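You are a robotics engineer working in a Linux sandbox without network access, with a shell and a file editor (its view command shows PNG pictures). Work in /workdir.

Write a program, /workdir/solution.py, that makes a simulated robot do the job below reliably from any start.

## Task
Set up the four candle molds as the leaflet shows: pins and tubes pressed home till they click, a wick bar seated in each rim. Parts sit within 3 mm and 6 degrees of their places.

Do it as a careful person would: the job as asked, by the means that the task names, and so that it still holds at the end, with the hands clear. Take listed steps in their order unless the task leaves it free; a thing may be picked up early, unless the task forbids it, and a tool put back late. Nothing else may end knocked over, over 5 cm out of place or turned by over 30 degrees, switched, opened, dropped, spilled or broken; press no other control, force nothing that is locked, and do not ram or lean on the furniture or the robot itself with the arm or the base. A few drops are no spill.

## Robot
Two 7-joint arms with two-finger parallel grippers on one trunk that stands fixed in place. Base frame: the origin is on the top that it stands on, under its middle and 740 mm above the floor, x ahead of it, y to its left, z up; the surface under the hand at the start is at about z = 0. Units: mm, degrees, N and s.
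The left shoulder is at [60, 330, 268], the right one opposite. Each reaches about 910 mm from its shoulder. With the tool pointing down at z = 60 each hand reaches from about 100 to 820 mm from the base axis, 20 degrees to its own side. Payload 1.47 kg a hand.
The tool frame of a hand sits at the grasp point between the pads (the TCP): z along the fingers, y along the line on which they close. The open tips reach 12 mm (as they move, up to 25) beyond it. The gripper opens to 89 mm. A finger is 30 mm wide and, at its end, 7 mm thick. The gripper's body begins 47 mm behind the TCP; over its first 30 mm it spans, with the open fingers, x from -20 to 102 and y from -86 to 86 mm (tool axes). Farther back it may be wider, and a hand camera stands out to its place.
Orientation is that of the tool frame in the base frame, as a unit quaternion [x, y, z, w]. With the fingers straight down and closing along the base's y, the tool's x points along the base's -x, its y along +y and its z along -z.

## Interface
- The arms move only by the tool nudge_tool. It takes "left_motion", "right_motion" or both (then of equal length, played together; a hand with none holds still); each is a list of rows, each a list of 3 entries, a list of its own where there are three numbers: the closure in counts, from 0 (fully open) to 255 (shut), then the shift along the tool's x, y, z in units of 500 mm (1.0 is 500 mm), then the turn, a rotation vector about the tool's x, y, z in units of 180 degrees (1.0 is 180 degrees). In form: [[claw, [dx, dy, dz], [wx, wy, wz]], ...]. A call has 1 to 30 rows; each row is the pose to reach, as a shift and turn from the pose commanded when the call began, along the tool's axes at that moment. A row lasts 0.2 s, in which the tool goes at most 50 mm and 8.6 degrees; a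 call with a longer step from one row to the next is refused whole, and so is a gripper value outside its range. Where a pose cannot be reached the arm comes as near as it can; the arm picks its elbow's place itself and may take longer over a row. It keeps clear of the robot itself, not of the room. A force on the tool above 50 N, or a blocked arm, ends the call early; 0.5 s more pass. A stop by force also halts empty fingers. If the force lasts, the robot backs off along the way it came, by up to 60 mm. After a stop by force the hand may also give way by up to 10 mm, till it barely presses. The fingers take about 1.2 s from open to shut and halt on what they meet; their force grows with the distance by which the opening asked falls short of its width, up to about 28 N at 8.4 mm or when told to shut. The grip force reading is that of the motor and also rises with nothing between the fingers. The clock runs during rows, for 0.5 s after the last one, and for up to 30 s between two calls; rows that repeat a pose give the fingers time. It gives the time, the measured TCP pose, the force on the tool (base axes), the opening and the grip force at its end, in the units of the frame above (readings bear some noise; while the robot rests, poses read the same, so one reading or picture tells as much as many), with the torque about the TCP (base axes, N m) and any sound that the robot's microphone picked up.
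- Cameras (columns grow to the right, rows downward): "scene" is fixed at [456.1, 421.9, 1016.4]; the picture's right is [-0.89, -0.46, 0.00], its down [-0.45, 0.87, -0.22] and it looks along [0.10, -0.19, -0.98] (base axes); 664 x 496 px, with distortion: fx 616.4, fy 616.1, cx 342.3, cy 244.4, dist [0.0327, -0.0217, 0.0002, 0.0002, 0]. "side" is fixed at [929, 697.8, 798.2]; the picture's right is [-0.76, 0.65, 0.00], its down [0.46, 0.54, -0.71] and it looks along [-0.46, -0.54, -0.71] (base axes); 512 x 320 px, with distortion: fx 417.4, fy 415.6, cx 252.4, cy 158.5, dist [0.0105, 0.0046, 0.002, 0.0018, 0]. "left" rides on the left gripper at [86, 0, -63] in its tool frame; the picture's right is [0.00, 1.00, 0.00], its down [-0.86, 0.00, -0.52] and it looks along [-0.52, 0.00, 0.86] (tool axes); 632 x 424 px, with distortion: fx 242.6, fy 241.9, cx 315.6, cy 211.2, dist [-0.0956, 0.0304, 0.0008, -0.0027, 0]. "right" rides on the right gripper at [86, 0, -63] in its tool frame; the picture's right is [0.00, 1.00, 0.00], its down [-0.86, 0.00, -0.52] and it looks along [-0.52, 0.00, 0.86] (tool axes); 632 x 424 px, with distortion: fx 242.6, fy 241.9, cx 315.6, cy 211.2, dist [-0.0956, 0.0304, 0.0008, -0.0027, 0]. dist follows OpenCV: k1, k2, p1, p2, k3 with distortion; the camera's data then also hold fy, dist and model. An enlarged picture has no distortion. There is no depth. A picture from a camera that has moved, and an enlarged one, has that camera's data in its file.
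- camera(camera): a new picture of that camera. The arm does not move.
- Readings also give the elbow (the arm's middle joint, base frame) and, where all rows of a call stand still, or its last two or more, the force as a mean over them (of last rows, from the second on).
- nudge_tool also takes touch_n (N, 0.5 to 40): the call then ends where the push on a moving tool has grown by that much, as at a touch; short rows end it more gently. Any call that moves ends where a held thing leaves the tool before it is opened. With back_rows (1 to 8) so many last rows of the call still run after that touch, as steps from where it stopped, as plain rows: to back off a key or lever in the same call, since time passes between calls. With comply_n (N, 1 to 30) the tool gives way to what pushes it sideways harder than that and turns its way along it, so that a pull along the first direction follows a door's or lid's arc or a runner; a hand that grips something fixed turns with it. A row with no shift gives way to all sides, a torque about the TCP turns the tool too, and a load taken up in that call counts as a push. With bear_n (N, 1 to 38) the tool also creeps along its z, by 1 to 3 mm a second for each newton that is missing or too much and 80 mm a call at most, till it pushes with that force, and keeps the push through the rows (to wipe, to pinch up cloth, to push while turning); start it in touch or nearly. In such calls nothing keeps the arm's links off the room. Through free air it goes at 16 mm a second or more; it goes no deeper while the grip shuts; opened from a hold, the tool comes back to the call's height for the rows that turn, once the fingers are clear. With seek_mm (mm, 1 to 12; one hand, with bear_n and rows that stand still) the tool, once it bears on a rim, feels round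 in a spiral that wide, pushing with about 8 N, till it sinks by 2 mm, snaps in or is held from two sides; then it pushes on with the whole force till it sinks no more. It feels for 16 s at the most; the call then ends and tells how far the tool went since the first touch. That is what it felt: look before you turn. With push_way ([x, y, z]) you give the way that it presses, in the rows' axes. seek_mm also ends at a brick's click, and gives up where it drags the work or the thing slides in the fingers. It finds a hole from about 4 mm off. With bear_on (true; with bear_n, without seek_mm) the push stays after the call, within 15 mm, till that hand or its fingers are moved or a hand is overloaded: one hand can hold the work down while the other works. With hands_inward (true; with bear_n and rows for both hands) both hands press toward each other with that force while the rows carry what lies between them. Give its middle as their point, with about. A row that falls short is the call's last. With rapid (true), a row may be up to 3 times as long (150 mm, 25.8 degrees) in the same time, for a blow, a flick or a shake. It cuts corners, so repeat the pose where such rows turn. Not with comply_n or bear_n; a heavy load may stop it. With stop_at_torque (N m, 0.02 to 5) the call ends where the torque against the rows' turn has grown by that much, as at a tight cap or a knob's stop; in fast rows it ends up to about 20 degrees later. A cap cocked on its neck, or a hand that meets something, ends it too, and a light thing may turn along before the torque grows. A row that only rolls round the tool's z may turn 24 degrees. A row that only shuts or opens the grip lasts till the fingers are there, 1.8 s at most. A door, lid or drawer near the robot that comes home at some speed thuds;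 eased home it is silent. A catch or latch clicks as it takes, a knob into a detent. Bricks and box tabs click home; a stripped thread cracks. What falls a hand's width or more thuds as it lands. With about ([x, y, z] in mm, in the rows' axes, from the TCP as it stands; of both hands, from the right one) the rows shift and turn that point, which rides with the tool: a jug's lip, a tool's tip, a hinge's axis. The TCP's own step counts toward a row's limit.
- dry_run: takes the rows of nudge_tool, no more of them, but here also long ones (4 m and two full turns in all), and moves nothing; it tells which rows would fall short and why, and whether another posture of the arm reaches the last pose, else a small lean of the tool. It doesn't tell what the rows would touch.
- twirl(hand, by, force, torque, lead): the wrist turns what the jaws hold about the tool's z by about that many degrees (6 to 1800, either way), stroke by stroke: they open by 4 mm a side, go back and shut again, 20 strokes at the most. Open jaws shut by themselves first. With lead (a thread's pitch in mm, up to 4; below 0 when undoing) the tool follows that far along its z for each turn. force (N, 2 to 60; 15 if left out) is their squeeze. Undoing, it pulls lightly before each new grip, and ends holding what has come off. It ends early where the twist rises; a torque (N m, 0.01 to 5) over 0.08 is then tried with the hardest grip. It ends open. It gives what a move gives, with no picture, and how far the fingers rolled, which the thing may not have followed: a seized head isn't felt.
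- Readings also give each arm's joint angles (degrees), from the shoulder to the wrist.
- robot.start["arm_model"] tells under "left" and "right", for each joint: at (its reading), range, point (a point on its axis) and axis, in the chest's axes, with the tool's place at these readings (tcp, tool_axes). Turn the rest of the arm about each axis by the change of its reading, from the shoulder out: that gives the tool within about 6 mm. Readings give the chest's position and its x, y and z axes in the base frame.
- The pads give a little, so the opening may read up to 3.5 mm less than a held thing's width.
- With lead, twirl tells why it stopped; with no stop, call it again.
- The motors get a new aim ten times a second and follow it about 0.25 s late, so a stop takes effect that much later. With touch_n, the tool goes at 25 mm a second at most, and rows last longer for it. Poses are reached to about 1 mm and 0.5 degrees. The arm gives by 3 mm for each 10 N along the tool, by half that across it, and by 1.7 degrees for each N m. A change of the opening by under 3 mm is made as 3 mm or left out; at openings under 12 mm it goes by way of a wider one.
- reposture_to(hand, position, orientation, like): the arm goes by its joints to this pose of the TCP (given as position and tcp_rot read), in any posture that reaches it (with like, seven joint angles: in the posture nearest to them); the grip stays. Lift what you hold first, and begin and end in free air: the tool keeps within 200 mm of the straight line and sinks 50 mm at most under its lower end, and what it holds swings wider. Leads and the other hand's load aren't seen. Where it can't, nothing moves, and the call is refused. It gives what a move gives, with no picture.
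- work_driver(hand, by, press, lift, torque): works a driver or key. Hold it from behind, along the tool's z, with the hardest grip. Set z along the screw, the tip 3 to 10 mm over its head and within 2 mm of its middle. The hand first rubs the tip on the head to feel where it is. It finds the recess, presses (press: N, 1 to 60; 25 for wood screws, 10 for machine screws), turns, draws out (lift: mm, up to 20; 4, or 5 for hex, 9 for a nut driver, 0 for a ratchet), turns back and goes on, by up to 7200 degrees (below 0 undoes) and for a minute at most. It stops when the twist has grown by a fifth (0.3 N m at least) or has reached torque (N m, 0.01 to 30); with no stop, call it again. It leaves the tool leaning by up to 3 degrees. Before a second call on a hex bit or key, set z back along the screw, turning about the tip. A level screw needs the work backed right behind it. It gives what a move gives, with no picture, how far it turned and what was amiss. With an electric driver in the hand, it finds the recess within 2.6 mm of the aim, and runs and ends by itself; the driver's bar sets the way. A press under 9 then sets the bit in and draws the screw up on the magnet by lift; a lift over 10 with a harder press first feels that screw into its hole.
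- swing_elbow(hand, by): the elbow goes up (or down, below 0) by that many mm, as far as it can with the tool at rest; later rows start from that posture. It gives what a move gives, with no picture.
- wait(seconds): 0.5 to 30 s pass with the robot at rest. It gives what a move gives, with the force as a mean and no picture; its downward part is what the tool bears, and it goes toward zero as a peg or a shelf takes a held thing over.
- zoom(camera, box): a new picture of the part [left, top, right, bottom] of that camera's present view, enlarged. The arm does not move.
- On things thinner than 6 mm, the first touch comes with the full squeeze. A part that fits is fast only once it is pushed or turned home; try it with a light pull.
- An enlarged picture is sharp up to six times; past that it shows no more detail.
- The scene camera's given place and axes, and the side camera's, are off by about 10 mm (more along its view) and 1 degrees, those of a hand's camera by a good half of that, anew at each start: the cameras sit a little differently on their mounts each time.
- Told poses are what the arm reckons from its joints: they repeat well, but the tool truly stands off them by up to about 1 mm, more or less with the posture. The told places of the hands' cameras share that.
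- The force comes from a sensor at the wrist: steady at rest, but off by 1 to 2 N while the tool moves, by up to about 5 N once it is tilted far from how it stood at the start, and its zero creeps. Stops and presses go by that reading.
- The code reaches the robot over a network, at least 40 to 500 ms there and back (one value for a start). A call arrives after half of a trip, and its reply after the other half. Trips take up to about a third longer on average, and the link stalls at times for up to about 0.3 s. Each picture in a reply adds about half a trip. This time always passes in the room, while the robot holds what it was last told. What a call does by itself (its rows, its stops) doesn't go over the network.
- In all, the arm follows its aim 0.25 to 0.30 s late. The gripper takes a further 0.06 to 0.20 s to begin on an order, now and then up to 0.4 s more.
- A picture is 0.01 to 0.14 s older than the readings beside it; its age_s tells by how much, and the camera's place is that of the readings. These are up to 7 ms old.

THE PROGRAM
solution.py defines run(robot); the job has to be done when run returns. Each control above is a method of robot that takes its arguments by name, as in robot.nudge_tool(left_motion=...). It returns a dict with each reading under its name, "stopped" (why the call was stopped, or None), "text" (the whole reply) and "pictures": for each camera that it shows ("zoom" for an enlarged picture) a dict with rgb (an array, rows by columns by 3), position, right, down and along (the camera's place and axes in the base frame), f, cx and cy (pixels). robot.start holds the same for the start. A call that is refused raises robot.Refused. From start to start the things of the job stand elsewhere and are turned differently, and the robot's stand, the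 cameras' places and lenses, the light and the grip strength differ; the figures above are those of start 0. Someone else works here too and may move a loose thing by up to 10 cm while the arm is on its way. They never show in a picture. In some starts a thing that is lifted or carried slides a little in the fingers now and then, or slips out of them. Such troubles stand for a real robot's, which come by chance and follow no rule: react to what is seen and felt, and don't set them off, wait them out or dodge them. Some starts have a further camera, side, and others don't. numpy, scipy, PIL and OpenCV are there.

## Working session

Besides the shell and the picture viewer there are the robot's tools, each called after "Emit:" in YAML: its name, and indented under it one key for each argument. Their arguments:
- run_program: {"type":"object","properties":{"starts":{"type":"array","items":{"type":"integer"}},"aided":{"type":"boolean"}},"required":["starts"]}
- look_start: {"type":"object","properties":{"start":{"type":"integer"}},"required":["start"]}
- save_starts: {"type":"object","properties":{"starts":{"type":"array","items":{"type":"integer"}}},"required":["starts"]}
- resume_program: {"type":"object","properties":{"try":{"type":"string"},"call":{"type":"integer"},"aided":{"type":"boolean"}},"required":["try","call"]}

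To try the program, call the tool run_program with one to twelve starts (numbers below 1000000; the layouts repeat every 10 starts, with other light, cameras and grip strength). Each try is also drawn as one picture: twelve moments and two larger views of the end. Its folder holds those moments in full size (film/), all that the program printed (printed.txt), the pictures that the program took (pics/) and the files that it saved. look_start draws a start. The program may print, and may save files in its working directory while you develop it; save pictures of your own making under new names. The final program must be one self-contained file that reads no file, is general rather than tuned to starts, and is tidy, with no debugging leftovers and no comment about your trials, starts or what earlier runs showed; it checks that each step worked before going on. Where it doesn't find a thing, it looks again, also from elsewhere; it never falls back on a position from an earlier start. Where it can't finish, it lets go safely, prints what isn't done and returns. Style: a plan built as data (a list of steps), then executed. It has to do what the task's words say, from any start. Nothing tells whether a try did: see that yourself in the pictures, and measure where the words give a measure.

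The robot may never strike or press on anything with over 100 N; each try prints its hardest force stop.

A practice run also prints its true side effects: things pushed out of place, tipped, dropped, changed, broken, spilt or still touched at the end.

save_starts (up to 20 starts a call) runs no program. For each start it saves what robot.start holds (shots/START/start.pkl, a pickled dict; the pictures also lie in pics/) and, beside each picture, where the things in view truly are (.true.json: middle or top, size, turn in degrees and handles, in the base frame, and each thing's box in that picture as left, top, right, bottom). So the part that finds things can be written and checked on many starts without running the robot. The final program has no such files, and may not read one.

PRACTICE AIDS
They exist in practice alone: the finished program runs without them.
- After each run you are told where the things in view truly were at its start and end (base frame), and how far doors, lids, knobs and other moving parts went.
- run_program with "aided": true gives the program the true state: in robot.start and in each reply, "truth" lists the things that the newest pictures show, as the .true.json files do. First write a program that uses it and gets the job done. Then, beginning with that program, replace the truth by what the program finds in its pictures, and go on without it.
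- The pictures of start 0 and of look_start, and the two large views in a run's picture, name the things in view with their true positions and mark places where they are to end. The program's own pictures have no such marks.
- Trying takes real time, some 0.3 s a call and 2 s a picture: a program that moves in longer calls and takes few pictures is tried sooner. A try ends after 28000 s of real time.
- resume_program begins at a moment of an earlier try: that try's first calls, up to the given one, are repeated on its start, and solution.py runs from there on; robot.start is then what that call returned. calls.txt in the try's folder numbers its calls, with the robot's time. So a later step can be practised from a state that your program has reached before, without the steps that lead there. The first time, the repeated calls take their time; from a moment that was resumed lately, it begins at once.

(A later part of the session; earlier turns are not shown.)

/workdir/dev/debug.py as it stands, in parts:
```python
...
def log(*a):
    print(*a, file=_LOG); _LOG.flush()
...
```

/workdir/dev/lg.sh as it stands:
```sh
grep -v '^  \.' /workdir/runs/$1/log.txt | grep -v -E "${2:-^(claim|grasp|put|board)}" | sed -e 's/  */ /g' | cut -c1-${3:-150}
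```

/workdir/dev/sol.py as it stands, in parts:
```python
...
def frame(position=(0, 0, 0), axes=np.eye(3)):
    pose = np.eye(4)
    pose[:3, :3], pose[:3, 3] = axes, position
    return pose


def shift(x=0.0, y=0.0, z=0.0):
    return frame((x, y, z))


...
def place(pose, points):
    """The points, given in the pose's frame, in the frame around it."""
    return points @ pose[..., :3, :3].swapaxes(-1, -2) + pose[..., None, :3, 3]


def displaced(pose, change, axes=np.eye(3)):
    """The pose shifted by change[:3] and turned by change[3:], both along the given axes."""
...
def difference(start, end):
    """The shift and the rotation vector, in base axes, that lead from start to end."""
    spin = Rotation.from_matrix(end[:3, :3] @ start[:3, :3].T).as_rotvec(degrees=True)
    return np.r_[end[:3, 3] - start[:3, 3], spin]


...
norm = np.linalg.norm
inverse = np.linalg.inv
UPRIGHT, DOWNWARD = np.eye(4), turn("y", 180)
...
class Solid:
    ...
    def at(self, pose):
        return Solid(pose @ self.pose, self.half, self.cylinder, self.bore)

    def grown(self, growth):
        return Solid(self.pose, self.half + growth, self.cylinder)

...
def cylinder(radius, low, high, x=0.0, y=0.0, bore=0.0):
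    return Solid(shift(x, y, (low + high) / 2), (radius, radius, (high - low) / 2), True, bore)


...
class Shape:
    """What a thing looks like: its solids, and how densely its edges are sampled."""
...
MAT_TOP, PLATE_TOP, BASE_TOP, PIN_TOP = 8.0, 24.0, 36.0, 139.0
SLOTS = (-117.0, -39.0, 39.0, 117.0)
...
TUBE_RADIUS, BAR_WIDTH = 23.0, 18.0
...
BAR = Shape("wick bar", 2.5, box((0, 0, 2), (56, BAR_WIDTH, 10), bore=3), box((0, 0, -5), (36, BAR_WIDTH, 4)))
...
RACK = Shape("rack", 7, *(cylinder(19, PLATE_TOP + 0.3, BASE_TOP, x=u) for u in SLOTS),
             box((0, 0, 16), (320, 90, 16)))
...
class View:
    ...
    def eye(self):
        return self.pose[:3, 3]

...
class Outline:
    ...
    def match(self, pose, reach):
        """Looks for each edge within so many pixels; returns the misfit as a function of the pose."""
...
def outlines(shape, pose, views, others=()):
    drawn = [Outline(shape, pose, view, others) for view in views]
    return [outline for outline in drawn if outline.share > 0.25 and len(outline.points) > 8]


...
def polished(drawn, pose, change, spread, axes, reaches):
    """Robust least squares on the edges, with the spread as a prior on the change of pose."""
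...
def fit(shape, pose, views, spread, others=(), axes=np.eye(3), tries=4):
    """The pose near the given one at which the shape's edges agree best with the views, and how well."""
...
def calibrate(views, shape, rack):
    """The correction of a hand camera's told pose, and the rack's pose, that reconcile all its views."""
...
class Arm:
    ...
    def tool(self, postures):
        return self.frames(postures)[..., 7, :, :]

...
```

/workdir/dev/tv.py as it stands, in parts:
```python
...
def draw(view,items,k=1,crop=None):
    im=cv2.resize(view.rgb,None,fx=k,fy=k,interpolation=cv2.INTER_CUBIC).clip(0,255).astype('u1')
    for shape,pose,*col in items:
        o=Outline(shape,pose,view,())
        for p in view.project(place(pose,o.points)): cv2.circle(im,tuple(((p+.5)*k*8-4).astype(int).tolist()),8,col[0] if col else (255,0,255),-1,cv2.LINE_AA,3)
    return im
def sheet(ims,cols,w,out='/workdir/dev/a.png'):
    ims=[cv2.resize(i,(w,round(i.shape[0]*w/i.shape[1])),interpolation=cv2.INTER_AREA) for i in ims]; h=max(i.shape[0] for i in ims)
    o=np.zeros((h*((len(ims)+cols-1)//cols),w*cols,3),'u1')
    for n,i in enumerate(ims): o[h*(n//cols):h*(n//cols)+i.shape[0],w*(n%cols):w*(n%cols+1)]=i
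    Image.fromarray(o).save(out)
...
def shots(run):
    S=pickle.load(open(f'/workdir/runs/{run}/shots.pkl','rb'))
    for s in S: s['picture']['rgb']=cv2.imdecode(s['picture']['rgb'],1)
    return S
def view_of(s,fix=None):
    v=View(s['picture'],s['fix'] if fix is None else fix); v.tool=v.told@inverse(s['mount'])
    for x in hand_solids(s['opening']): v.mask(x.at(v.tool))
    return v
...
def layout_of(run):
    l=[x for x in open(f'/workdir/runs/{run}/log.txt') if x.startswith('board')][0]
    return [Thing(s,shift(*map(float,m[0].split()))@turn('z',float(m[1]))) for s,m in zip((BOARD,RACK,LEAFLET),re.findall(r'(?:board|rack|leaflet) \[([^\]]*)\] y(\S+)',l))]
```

```bash
cd /workdir/dev; cat > t18.py <<'E'
from tv import *
import sol; sol.log=lambda *a:None
def calib2(views, shape, rack, st, sr):
    fitted = [(view, *fit(shape, rack, [view], [9, 9, 4, 0.7, 0.7, 2])) for view in views]
    fitted = [(view, pose) for view, pose, score in fitted if score > 0.3]
    P=[];W=[]
    for view,pose in fitted:
        for reach in (2,1.5,1.5):
            O=outlines(shape,pose,[view]); ch=polished(O,pose,np.zeros(6),np.array([9,9,9,2,2,2.]),np.eye(3),(reach,)); pose=displaced(pose,ch)
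        mis=O[0].match(pose,1.5); e=mis(displaced(pose,np.vstack([np.zeros(6),np.eye(6)*.05]))); J=(e[1:]-e[0]).T/.05; w=0.3/(1+(e[0]/.5)**2)
        C=np.linalg.inv(J.T@(J*w[:,None]))+np.diag([st]*3+[sr]*3)**2
        P.append(inverse(view.pose)@pose); W.append(np.linalg.cholesky(np.linalg.inv(C)).T)
    prior=np.array([6,6,6,1,1,1,30,30,1,.1,.1,5])
    def errors(v):
        F=displaced(np.eye(4),v[:6]); R=displaced(rack,v[6:])
        return np.concatenate([w@difference(R,view.told@F@p) for (view,_),p,w in zip(fitted,P,W)]+[v/prior])
    s=least_squares(errors,np.zeros(12),loss='soft_l1',f_scale=1.5,x_scale=prior); v=s.x
    F=displaced(np.eye(4),v[:6]); R=displaced(rack,v[6:]); D=np.array([difference(R,view.told@F@p) for (view,_),p in zip(fitted,P)])
    return F,R,D
np.set_printoptions(precision=2)
for r in sys.argv[1:]:
    S=shots(r); n=9 if r<'027' else 10; board,rack,leaf=layout_of(r); old=S[n+1]['fix']
    B=[s for s in S if s.get('load') and s['load'][0]=='wick bar' and abs(s['load'][1][2,2])>.99 and abs(s['load'][1][0,0])>.99]
    B=[s for k,s in enumerate(B)][:4]
    out={'old':old}
    for name,st,sr in (('a',.6,.05),('b',.6,.15)):
        F,R,D=calib2([view_of(s,old) for s in S[:n]],RACK,rack.pose,st,sr); out[name]=F
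    print(r,len(D),'res',D.std(0),'rack',R[:3,3])
    for name,F in out.items():
        E=[]
        for s in B:
            v=view_of(s,F); p,sc=fit(BAR,v.tool@s['load'][1],[v],[4,1,3,.7,4,.7],axes=v.tool[:3,:3]); g=inverse(v.tool)@p
            T=[t for t in s['truth'] if 'bar' in t['name']]; t=min(T,key=lambda t:norm(t['centre']-p[:3,3]))
            E.append([g[1,3],*((p[:3,3]-t['centre'])@v.tool[:3,:3])])
        print('   ',name,difference(np.eye(4),F),'y, vs truth',np.mean(E,0))
E
python t18.py 026_start30 027_start41 027_start42 027_start46 027_start47 027_start48
```

```text
026_start30 9 res [0.54 0.62 1.04 0.95 0.28 0.06] rack [549.72 151.69  -1.01]
    old [ 0.01 -1.18 -1.2  -0.21 -0.63  0.26] y, vs truth [-0.1  -0.93  0.17  0.77]
    a [ 0.17 -1.05 -0.88 -0.18 -0.65  0.27] y, vs truth [ 0.02 -1.15  0.29  1.04]
    b [ 0.16 -1.09 -0.88 -0.19 -0.65  0.27] y, vs truth [ 0.   -1.08  0.27  0.99]
027_start41 10 res [0.33 0.4  0.8  0.32 0.28 0.06] rack [ 567.98 -283.14   -0.84]
    old [-2.51 -1.08 -1.74 -0.15  0.21 -0.58] y, vs truth [-0.92  1.02  0.83  1.08]
    a [-2.31 -1.16 -0.91 -0.16  0.17 -0.55] y, vs truth [-0.89  0.72  0.86  1.74]
    b [-2.17 -1.22 -0.93 -0.17  0.14 -0.55] y, vs truth [-0.75  1.    1.    1.52]
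027_start42 10 res [0.54 1.19 1.47 1.   0.91 0.11] rack [ 460.75 -315.33   -0.65]
    old [-0.82 -2.07 -1.09  0.23  0.18 -0.12] y, vs truth [ 1.35 -1.01 -0.89  0.11]
    a [-0.72 -2.59 -0.43  0.17  0.18 -0.14] y, vs truth [ 1.45 -0.76 -0.78  0.65]
    b [-0.69 -2.51 -0.42  0.18  0.17 -0.14] y, vs truth [ 1.45 -0.95 -0.78  0.72]
027_start46 10 res [0.65 0.68 1.45 0.92 0.29 0.16] rack [550.27 152.37  -1.28]
    old [ 0.63  4.35 -5.11 -0.84  0.08  0.18] y, vs truth [ 0.36 -1.23 -0.54  2.21]
    a [ 0.74  4.35 -5.07 -0.83  0.06  0.17] y, vs truth [ 0.43 -1.22 -0.47  2.26]
    b [ 0.63  4.26 -5.05 -0.84  0.08  0.16] y, vs truth [ 0.35 -1.18 -0.55  2.3 ]
027_start47 10 res [0.38 0.78 1.37 0.75 0.27 0.13] rack [ 564.56 -280.83   -0.69]
    old [  3.74   5.24 -13.89   0.24  -0.01   0.28] y, vs truth [-0.08 -0.32 -0.4   1.08]
    a [  3.54   4.47 -13.37   0.11   0.03   0.28] y, vs truth [-0.16 -0.02 -0.48  1.55]
    b [  3.55   4.48 -13.38   0.11   0.03   0.28] y, vs truth [-0.16 -0.04 -0.48  1.56]
027_start48 10 res [0.57 0.61 1.11 0.47 0.42 0.11] rack [ 601.39 -246.04    0.27]
    old [-0.53 -0.57  9.71 -0.15 -0.5  -0.09] y, vs truth [ 0.68 -1.49  1.38  0.36]
    a [-0.67 -0.85  9.53 -0.2  -0.48 -0.08] y, vs truth [ 0.59 -1.19  1.29  0.12]
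    b [-0.57 -0.91  9.49 -0.22 -0.49 -0.07] y, vs truth [ 0.64 -1.16  1.34  0.12]
```

```bash
cd /workdir/dev; cat > t19.py <<'E'
from tv import *
np.set_printoptions(precision=2)
ims=[]
for a in sys.argv[1:]:
    r,k=a.split(':'); s=shots(r)[int(k)]; board,rack,leaf=layout_of(r); v=view_of(s)
    p,sc=fit(BAR,v.tool@s['load'][1],[v],[4,1,3,.7,4,.7],axes=v.tool[:3,:3])
    slot=np.argmin([norm((rack.pose@shift(u))[:2,3]-(v.tool@shift(38))[:2,3]) for u in SLOTS]); L=(60,90,90,60)[slot]
    M=Shape("mold", 3, cylinder(TUBE_RADIUS, L + 9, L + PLATE_TOP, bore=20),cylinder(2, L + PLATE_TOP, PIN_TOP))
    f,s2=fit(M,rack.pose@shift(SLOTS[slot]),[v],[2.5,2.5,.3,0,0,0],[x.at(p).grown(1) for x in BAR.solids])
    g=inverse(v.tool); print(r,k,'bar',(g@p)[:3,3],difference(DOWNWARD,g@p)[3:],'mold',(g@f)[:3,3],v.tool[:3,0],v.tool[:3,2])
    for t in s['truth']:
        c=place(g,np.array([t['centre']]))[0]
        if norm(c[:2])<50: print('    ',t['name'],c,t['tilt'],t['size'])
    ims.append(draw(v,[(BAR,p),(M,f,(0,255,255))],1))
sheet(ims,2,760)
E
python t19.py 027_start41:79 027_start41:81 027_start48:54 027_start48:56; grep -A22 -m1 '^fill wick bar' /workdir/runs/027_start41/log.txt | cut -c1-140
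```

```text
027_start41 79 bar [ 5.64  1.64 40.87] [-0.25 -0.81  0.17] mold [ 12.5    2.08 235.24] [-0.26 -0.97 -0.  ] [ 0.01  0.   -1.  ]
     wick pin [  5.5    3.13 153.14] 0 [4.0, 4.0, 115.0]
     short mold tube [-3.77  0.19 43.2 ] 0 [47.0, 46.0, 60.0]
027_start41 81 bar [-1.71 -0.74 24.53] [ -0.78   0.01 179.59] mold [ 34.64  -2.12 194.  ] [ 0.71 -0.71  0.  ] [-0.   -0.01 -1.  ]
     wick bar [-3.34 -1.86 23.9 ] 2 [56.0, 18.0, 14.0]
     wick pin [ 33.23  -2.3  111.98] 0 [4.0, 4.0, 115.0]
     short mold tube [ 33.17  -2.46 139.98] 0 [47.0, 46.0, 60.0]
     wick pin [-44.55  -2.44 111.81] 0 [4.0, 4.0, 115.0]
     tall mold tube [-44.58  -2.52 124.81] 0 [47.0, 46.0, 90.0]
027_start48 54 bar [ 8.6   1.89 40.24] [-0.06 -3.62 -0.13] mold [ 16.06  -4.26 235.03] [-0. -1. -0.] [ 0.  0. -1.]
     wick pin [ 10.62  -2.54 153.03] 0 [4.0, 4.0, 115.0]
     short mold tube [ 0.3  -1.57 44.06] 0 [47.0, 46.0, 60.0]
027_start48 56 bar [ 1.51  0.68 25.49] [-0.03  0.24  0.07] mold [ 39.32   0.95 195.21] [ 0.71 -0.71  0.01] [ 0.   -0.01 -1.  ]
     wick bar [ 2.84 -0.87 26.03] 0 [56.0, 18.0, 14.0]
     wick pin [ 41.14  -0.17 113.29] 0 [4.0, 4.0, 115.0]
     short mold tube [ 40.95  -0.18 141.29] 0 [47.0, 46.0, 60.0]
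     wick pin [-36.64  -0.22 112.77] 0 [4.0, 4.0, 115.0]
     tall mold tube [-36.73  -0.22 125.77] 0 [47.0, 46.0, 90.0]
fill wick bar 3 [-5. 25.  2. 89. -1. 66. 42.]
  . 953 repos r  [452.5, -185.5, 180.7] F [-0.5, -0.1, 0.4] w 18.0 dq 4 [  3  -7  16 133   5  53  10]
  . 954 repos r  [474.1, -192.4, 191.8] F [-0.2, -0.1, 0.5] w 18.0 dq 4 [  2  -5  14 129   5  55  12]
  . 955 repos r  [650.0, -364.9, 194.4] F [-0.2, -0.1, 0.8] w 18.0 dq 1 [-5 25  2 89 -1 66 42]
  . 956 nudge r  [624.3, -339.8, 194.3] F [-0.1, -0.4, 0.8] w 18.0
  . 958 zoom {'camera': 'right', 'box': [150, 97, 491, 326]} shot 81
in hand [[-1.9 -0.7  0.2]
 [ 0.1 -0.6 -0.5]] 0.81
mold [-0.  -0.8  0.1] 0.58
  . 959 nudge r  [651.5, -368.8, 180.4] F [0.2, 0.0, 0.8] w 18.0
  . 960 nudge r  [650.8, -367.5, 175.4] F [0.0, 0.0, 0.5] w 18.0
  . 961 nudge r  [651.8, -368.6, 175.4] F [-0.2, 0.1, 0.6] w 18.0
  . 962 nudge r  [651.4, -368.3, 176.2] F [-0.3, -0.1, 0.6] w 18.0
  . 963 nudge r 3 [651.5, -367.4, 168.5] F [-0.6, 0.4, 1.0] w 18.0 stopped in row 5 (right hand): the force on the tool changed by as muc
lowered 0 0 57.0 above floor inf torque [0.01, 0.05, -0.01]
  . 964 nudge r  [650.6, -367.6, 176.2] F [-0.1, 0.0, 0.6] w 18.0
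  . 965 nudge r  [652.1, -370.0, 175.6] F [-0.3, -0.2, 0.5] w 18.0
  . 966 nudge r  [652.6, -368.8, 175.8] F [-0.1, 0.0, 0.8] w 18.0
  . 967 nudge r  [652.5, -368.9, 175.7] F [-0.2, -0.2, 0.9] w 18.0
  . 968 nudge r  [651.6, -368.8, 174.6] F [-0.3, -0.4, 0.9] w 18.0
  . 969 nudge r 3 [651.6, -368.2, 169.4] F [-0.6, 1.5, 1.2] w 18.0 stopped in row 5 (right hand): the force on the tool changed by as muc
lowered 1 0 57.9 above floor inf torque [-0.02, 0.05, -0.02]
  . 970 nudge r  [651.1, -369.5, 175.5] F [-0.4, 0.0, 0.6] w 18.0
```

View /workdir/dev/a.png

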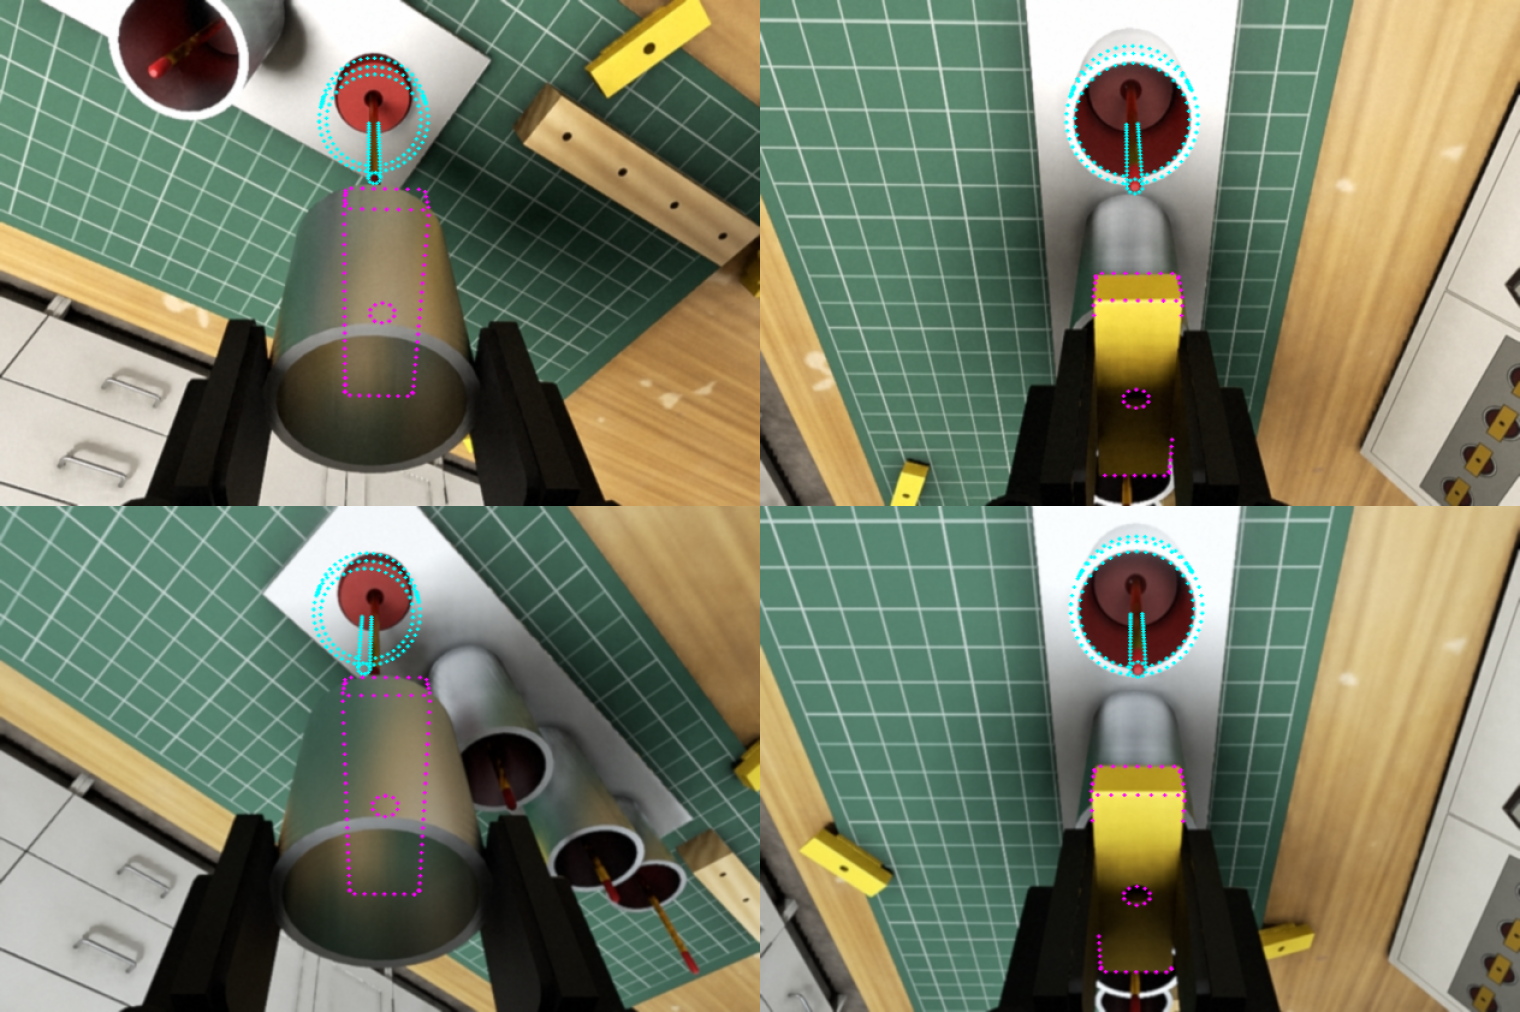

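```bash
cd /workdir/dev; cat > t20.py <<'E'
from tv import *
np.set_printoptions(precision=2)
for r in sys.argv[1:]:
    S=shots(r); print(r, S[0]['mount'][:3,3])
    for k in list(range(0,len(S),9))+[81][:len(S)>81]:
        s=S[k]; v=view_of(s); h=s['camera']; st=s['state']; P=frame(st[h+'_position'],Rotation.from_quat(st[h+'_tcp_rot']).as_matrix())
        d=difference(P,v.tool); print('  ',k,'zoom' if 'dist' not in s['picture'] else 'full',d[:3]@P[:3,:3],d[3:]@P[:3,:3],P[:3,3])
E
python t20.py 027_start41 027_start48
```

```text
027_start41 [ 85.1  -1.2 -62.8]
   0 full [1.98 2.64 0.51] [-0.24  0.02 -0.02] [ 698.8 -430.   282.7]
   9 full [ 0.06  2.5  -0.11] [-0.12 -0.05  0.02] [ 554.8 -262.2  202.6]
   18 zoom [ 2.38  0.45 -0.55] [-0.07  0.15 -0.05] [ 648.2 -507.3   97.9]
   27 zoom [ 1.99 -0.14  0.51] [-0.05  0.08  0.02] [ 617.9 -192.6  167. ]
   36 zoom [1.89 0.03 0.95] [-0.07  0.12  0.11] [ 615.  -206.2   98.5]
   45 zoom [2.2  1.09 1.38] [-0.08  0.05 -0.04] [ 783.3 -322.    94. ]
   54 zoom [ 0.33  2.61 -0.29] [-0.16 -0.08 -0.06] [ 618.8 -191.9  137.1]
   63 zoom [1.76 2.94 0.25] [-0.22  0.03  0.04] [ 486.1 -199.6  150.2]
   72 zoom [0.08 2.07 0.74] [-0.08 -0.1  -0.06] [459.7 -89.7 105. ]
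   81 zoom [2.72 1.44 0.39] [-0.07  0.15 -0.03] [ 624.2 -339.6  194.3]
   90 zoom [2.73 1.33 0.19] [-0.15  0.02 -0.15] [ 514.2 -228.3  194. ]
   99 zoom [2.67 1.49 0.19] [-0.2   0.1   0.03] [ 483.8 -201.1  171.3]
   81 zoom [2.72 1.44 0.39] [-0.07  0.15 -0.03] [ 624.2 -339.6  194.3]
027_start48 [ 87.3   0.2 -62.4]
   0 full [-2.2  -0.28 -0.9 ] [-0.   -0.05 -0.12] [ 752.3 -374.6  282.4]
   9 full [-0.07  0.57 -0.48] [ 0.04  0.04 -0.06] [ 589.1 -256.6  203.2]
   18 zoom [-0.18 -0.4  -0.35] [ 0.03 -0.02 -0.05] [ 542.2 -174.9  153.4]
   27 zoom [-1.87  0.11  0.45] [ 0.07 -0.04 -0.02] [533.2 -51.2 162. ]
   36 zoom [-0.79  1.19 -0.28] [ 0.01  0.11 -0.06] [490.7 -37.4 135.7]
   45 zoom [-0.98  1.02 -0.16] [-0.02  0.06 -0.06] [484.7 -55.6  99.6]
   54 zoom [-1.48  1.29 -0.25] [ 0.03 -0.    0.02] [ 683.7 -320.3  234.8]
   63 zoom [-2.37  0.56 -0.27] [-0.03  0.03 -0.03] [ 573.4 -217.9  162.8]
```

```bash
cd /workdir/dev; python - <<'E'
s=open('tv.py').read()
s=s.replace("v.tool=v.told@inverse(s['mount'])","h=s['camera']; v.tool=frame(s['state'][h+'_position'],Rotation.from_quat(s['state'][h+'_tcp_rot']).as_matrix()); v.told=v.tool@s['mount']")
open('tv.py','w').write(s)
s=open('t18.py').read()
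s=s.replace("out={'old':old}","out={'old':old}; F,R=calibrate([view_of(s,old) for s in S[:n]],RACK,rack.pose); out['c']=F; print('   rack c',R[:3,3],[t['centre'] for t in S[5]['truth'] if 'rack' in t['name']])").replace("(('a',.6,.05),('b',.6,.15))","(('b',.5,.1),)")
open('t18.py','w').write(s)
E
python t18.py 026_start30 027_start41 027_start42 027_start46 027_start47 027_start48
```

```text
   rack c [549.86 152.01  -0.6 ] [[550.0, 152.0, 22.0]]
026_start30 9 res [0.39 0.55 1.02 0.98 0.32 0.08] rack [549.92 151.97  -0.56]
    old [ 0.01 -1.18 -1.2  -0.21 -0.63  0.26] y, vs truth [-0.1  -0.89 -0.22  0.63]
    c [-0.14 -1.76 -1.3  -0.37 -0.51  0.37] y, vs truth [-0.06 -0.59 -0.17  0.6 ]
    b [-0.07 -1.26 -1.23 -0.28 -0.52  0.36] y, vs truth [ 0.   -0.95 -0.11  0.59]
   rack c [ 566.71 -281.31   -0.1 ] [[567.0, -282.0, 22.0]]
027_start41 10 res [0.36 0.34 0.78 0.29 0.31 0.05] rack [ 566.73 -281.3    -0.1 ]
    old [-2.51 -1.08 -1.74 -0.15  0.21 -0.58] y, vs truth [-0.92 -1.78 -0.68  0.72]
    c [-1.75 -2.58 -2.26 -0.24  0.36 -0.56] y, vs truth [ 0.07 -0.44  0.31  0.95]
    b [-1.31 -2.16 -2.13 -0.17  0.29 -0.56] y, vs truth [ 0.36 -0.76  0.6   0.96]
   rack c [ 460.94 -316.43   -0.21] [[461.0, -317.0, 22.0]]
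027_start42 10 res [0.54 1.29 1.62 1.   0.9  0.12] rack [ 460.95 -316.44   -0.64]
    old [-0.82 -2.07 -1.09  0.23  0.18 -0.12] y, vs truth [1.35 0.33 0.88 0.06]
    c [-2.24 -1.62 -0.82  0.2   0.21 -0.02] y, vs truth [-0.07 -0.21 -0.53 -0.16]
    b [-1.95 -2.24 -0.14  0.12  0.17 -0.04] y, vs truth [ 0.16 -0.   -0.31  0.47]
   rack c [549.7  152.72  -0.9 ] [[550.0, 152.0, 22.0]]
027_start46 10 res [0.68 0.6  1.38 0.91 0.29 0.1 ] rack [549.7  152.64  -1.09]
    old [ 0.63  4.35 -5.11 -0.84  0.08  0.18] y, vs truth [ 0.36 -1.48 -0.74  1.99]
    c [ 0.65  4.88 -5.24 -0.66  0.13  0.15] y, vs truth [ 0.5  -1.6  -0.61  1.91]
    b [ 0.64  4.82 -5.19 -0.66  0.13  0.18] y, vs truth [ 0.48 -1.58 -0.62  1.97]
   rack c [ 566.32 -280.68   -0.11] [[567.0, -282.0, 22.0]]
027_start47 10 res [0.38 0.71 1.39 0.73 0.32 0.14] rack [ 566.31 -280.77   -0.47]
    old [  3.74   5.24 -13.89   0.24  -0.01   0.28] y, vs truth [-0.08  0.85 -0.07  1.4 ]
    c [  4.82   5.72 -13.4    0.03  -0.17   0.26] y, vs truth [0.61 0.09 0.62 0.92]
    b [  4.65   5.42 -13.05  -0.03  -0.14   0.26] y, vs truth [0.51 0.12 0.51 1.27]
   rack c [ 602.66 -246.12    0.01] [[602.0, -246.0, 22.0]]
027_start48 10 res [0.62 0.57 1.12 0.45 0.45 0.1 ] rack [ 602.71 -246.18    0.34]
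    old [-0.53 -0.57  9.71 -0.15 -0.5  -0.09] y, vs truth [0.68 0.75 0.8  0.82]
    c [-0.55  0.28  9.89 -0.21 -0.53 -0.2 ] y, vs truth [ 0.65 -0.07  0.76  0.18]
    b [-0.8   0.18  9.73 -0.23 -0.49 -0.2 ] y, vs truth [0.47 0.04 0.59 0.11]
```

```bash
cd /workdir/dev; cat > st.py <<'E'
import re,sys,glob,numpy as np,collections
D=collections.defaultdict(list)
for r in sorted(sum((glob.glob(f'/workdir/runs/{a}*') for a in sys.argv[1:]),[])):
    for l in open(r+'/log.txt'):
        m=re.match(r'(claim|locate) (\w+ \w+) \[([^\]]*)\] y\S+ t(\S+) T\[([^\]]*)\] y\S+ t\S+ (\S+)',l)
        if m:
            e=np.linalg.norm(np.array(m[3].split(),float)-np.array(m[5].split(','),float)); k=m[2].split()[1]+('' if 'bar' in m[2] else ' lying' if 40<float(m[4])<140 else ' standing')
            D[m[1],k,'true' if e<9 else 'FALSE'].append((float(m[6]),r[-7:]))
for k in sorted(D):
    v=sorted(D[k],reverse=k[2]=='FALSE'); print(k,len(v),'med',v[len(v)//2][0],[x[0] for x in v[:7]],v[0][1])
E
python st.py 025 026 027; sh lg.sh 027_start42 zzz 150 | grep -B5 -A6 SETBACK | grep -v -E '^(lowered| \[|in hand)' | cut -c1-140 | head -60
```

```text
('claim', 'bar', 'true') 48 med 0.81 [0.65, 0.67, 0.67, 0.7, 0.71, 0.71, 0.72] start10
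('claim', 'pin lying', 'FALSE') 4 med 0.31 [0.69, 0.32, 0.31, 0.26] start49
('claim', 'pin standing', 'true') 51 med 0.72 [0.36, 0.49, 0.5, 0.5, 0.58, 0.61, 0.61] start35
('claim', 'tube lying', 'FALSE') 5 med 0.35 [0.43, 0.37, 0.35, 0.34, 0.34] start49
('claim', 'tube lying', 'true') 48 med 0.63 [0.42, 0.5, 0.51, 0.54, 0.56, 0.56, 0.57] start47
('claim', 'tube standing', 'FALSE') 5 med 0.35 [0.4, 0.4, 0.35, 0.29, 0.27] start42
('locate', 'bar', 'true') 46 med 0.95 [0.77, 0.84, 0.91, 0.91, 0.92, 0.92, 0.92] start47
('locate', 'pin standing', 'FALSE') 5 med 0.46 [0.48, 0.48, 0.46, 0.45, 0.44] start45
('locate', 'pin standing', 'true') 48 med 0.79 [0.4, 0.64, 0.72, 0.73, 0.74, 0.74, 0.74] start49
('locate', 'tube lying', 'FALSE') 2 med 0.33 [0.52, 0.33] start35
('locate', 'tube lying', 'true') 160 med 0.74 [0.52, 0.58, 0.6, 0.61, 0.61, 0.62, 0.62] _start3
('locate', 'tube standing', 'FALSE') 1 med 0.36 [0.36] start42
('locate', 'tube standing', 'true') 134 med 0.8 [0.56, 0.62, 0.63, 0.63, 0.65, 0.65, 0.66] start42
cornered []
=== STEP fill ['wick pin', (3, 2, 1, 0)] 0 call 64
grasp wick pin [ 285.1 -186.6 65.1] y40.5 t1.6 T[285.0, -188.0, 66.0] y135.0 t1 cost 0 tilt 2 open 24 (2.5, 6) True [ 17. -38. 15. 158. 10. 
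locate wick pin [ 284.6 -186.8 65.1] y48.4 t1.6 T[285.0, -188.0, 66.0] y135.0 t1 0.76 moved [-0.5 -0.2 -0. ]
grasp wick pin [ 284.6 -186.8 65.1] y48.4 t1.6 T[285.0, -188.0, 66.0] y135.0 t1 cost 0 tilt 2 open 24 (2.5, 6) True [ 17. -38. 16. 159. 10. 
!!! SETBACK the part slipped out of the fingers
=== STEP fill ['wick pin', (3, 2, 1, 0)] 1 call 73
claim wick pin [ 284.5 -185.7 65.2] y53.2 t2.4 T[285.0, -187.0, 66.0] y135.0 t3 0.5
grasp wick pin [ 284.5 -185.7 65.2] y53.2 t2.4 T[285.0, -187.0, 66.0] y135.0 t3 cost 0 tilt 2 open 24 (2.5, 6) True [ 15. -37. 18. 158. 11. 
locate wick pin [ 283.8 -185. 65.2] y64.6 t2.7 T[285.0, -187.0, 66.0] y135.0 t3 0.73 moved [-0.7 0.7 -0.1]
grasp wick pin [ 283.8 -185. 65.2] y64.6 t2.7 T[285.0, -187.0, 66.0] y135.0 t3 cost 0 tilt 3 open 24 (2.5, 6) True [ 14. -38. 20. 158. 12. 6
fill wick pin 3 [ -1. 7. -7. 119. 1. 54. -144.]
--
 bear 12 [ 2.3 0.5 -1.6] [-0.7 0.2 12.6] 0.0 1
FILLED wick pin [ 377.8 -232. 81.3] y71.9 t0.0 T[403.0, -247.0, 104.0] y137.0 t1
=== STEP fill ['tall tube', (1, 2)] 0 call 208
grasp tall tube [ 548.3 -463.4 52.5] y137.2 t0.1 T[648.0, -419.0, 32.0] y34.0 t90 cost 0 tilt 0 open 68 (43, 49) True [ -5. 11. -11. 115. 2.
locate tall tube [ 523.7 -407.9 53.5] y120.7 t0.1 T[648.0, -419.0, 32.0] y34.0 t90 0.36 moved [-24.6 55.6 1. ]
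!!! SETBACK the tall tube is not where it was
=== STEP fill ['tall tube', (1, 2)] 1 call 216
claim tall tube [ 486.3 -339.9 69.3] y-25.2 t0.3 T[648.0, -419.0, 32.0] y34.0 t90 0.4
grasp tall tube [ 486.3 -339.9 69.3] y-25.2 t0.3 T[648.0, -419.0, 32.0] y34.0 t90 cost 0 tilt 0 open 68 (43, 49) True [-70. -12. 67. 130. 14
!!! SETBACK the tall tube is not where it was
=== STEP fill ['tall tube', (1, 2)] 2 call 230
claim tall tube [ 510.3 -369.4 47.3] y45.5 t81.6 T[648.0, -419.0, 32.0] y34.0 t90 0.34
claim tall tube [ 566.4 -422.6 53. ] y-143.1 t0.0 T[648.0, -419.0, 32.0] y34.0 t90 0.35
claim short tube [ 863.6 -471.1 28.4] y142.4 t79.0 T[864.0, -472.0, 28.0] y-127.0 t79 0.72
grasp tall tube [ 649.1 -419.2 29.6] y123.6 t92.9 T[648.0, -419.0, 32.0] y34.0 t90 cost 1.0 tilt 33 open 70 (43, 49) False [-19. 60. 3. 47. 
locate tall tube [ 649. -418.9 32.5] y124.4 t90.1 T[648.0, -419.0, 32.0] y34.0 t90 0.62 moved [-0.2 0.3 2.9]
--
locate short tube [ 588.6 -513.8 35.6] y-139.8 t89.9 T[589.0, -514.0, 32.0] y-50.0 t90 0.8 moved [0.7 0.1 2.9]
grasp short tube [ 588.6 -513.8 35.6] y-139.8 t89.9 T[589.0, -514.0, 32.0] y-50.0 t90 cost 3.6 tilt 31 open 78 (43, 49) False [-16. 35. -18.
locate short tube [ 588.1 -513.7 32.7] y-139.7 t89.9 T[589.0, -514.0, 32.0] y-50.0 t90 0.63 moved [-0.5 0.1 -2.9]
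grasp short tube [ 588.1 -513.7 32.7] y-139.7 t89.9 T[589.0, -514.0, 32.0] y-50.0 t90 cost 4.0 tilt 28 open 86 (56, 64) False [ 28. 23. -44.
locate short tube [ 588.6 -513.5 35.4] y-139.8 t90.0 T[589.0, -514.0, 32.0] y-50.0 t90 0.79 moved [0.5 0.2 2.8]
!!! SETBACK no steady view of the short tube
=== STEP fill ['short tube', (0, 3)] 1 call 561
grasp short tube [ 588.6 -513.5 35.4] y-139.8 t90.0 T[589.0, -514.0, 32.0] y-50.0 t90 cost 3.6 tilt 31 open 78 (43, 49) False [-17. 34. -18.
locate short tube [ 588. -513.8 32.7] y-139.7 t89.9 T[589.0, -514.0, 32.0] y-50.0 t90 0.63 moved [-0.6 -0.3 -2.7]
grasp short tube [ 588. -513.8 32.7] y-139.7 t89.9 T[589.0, -514.0, 32.0] y-50.0 t90 cost 4.0 tilt 28 open 86 (56, 64) False [ 27. 23. -44. 
locate short tube [ 589.3 -512.8 32.5] y40.3 t88.4 T[589.0, -514.0, 32.0] y-50.0 t90 0.8 moved [ 1.3 1.1 -0.2]
grasp short tube [ 589.3 -512.8 32.5] y-139.7 t91.6 T[589.0, -514.0, 32.0] y-50.0 t90 cost 4.0 tilt 28 open 86 (56, 64) False [ 25. 22. -42.
--
!!! SETBACK the wick bar does not go into its place
=== STEP fill ['wick bar', (3, 2, 1, 0)] 1 call 856
fill wick bar 3 [ -2. 6. -6. 116. 1. 59. 37.]
mold [-0.3 0.1 -0. ] 0.57
```

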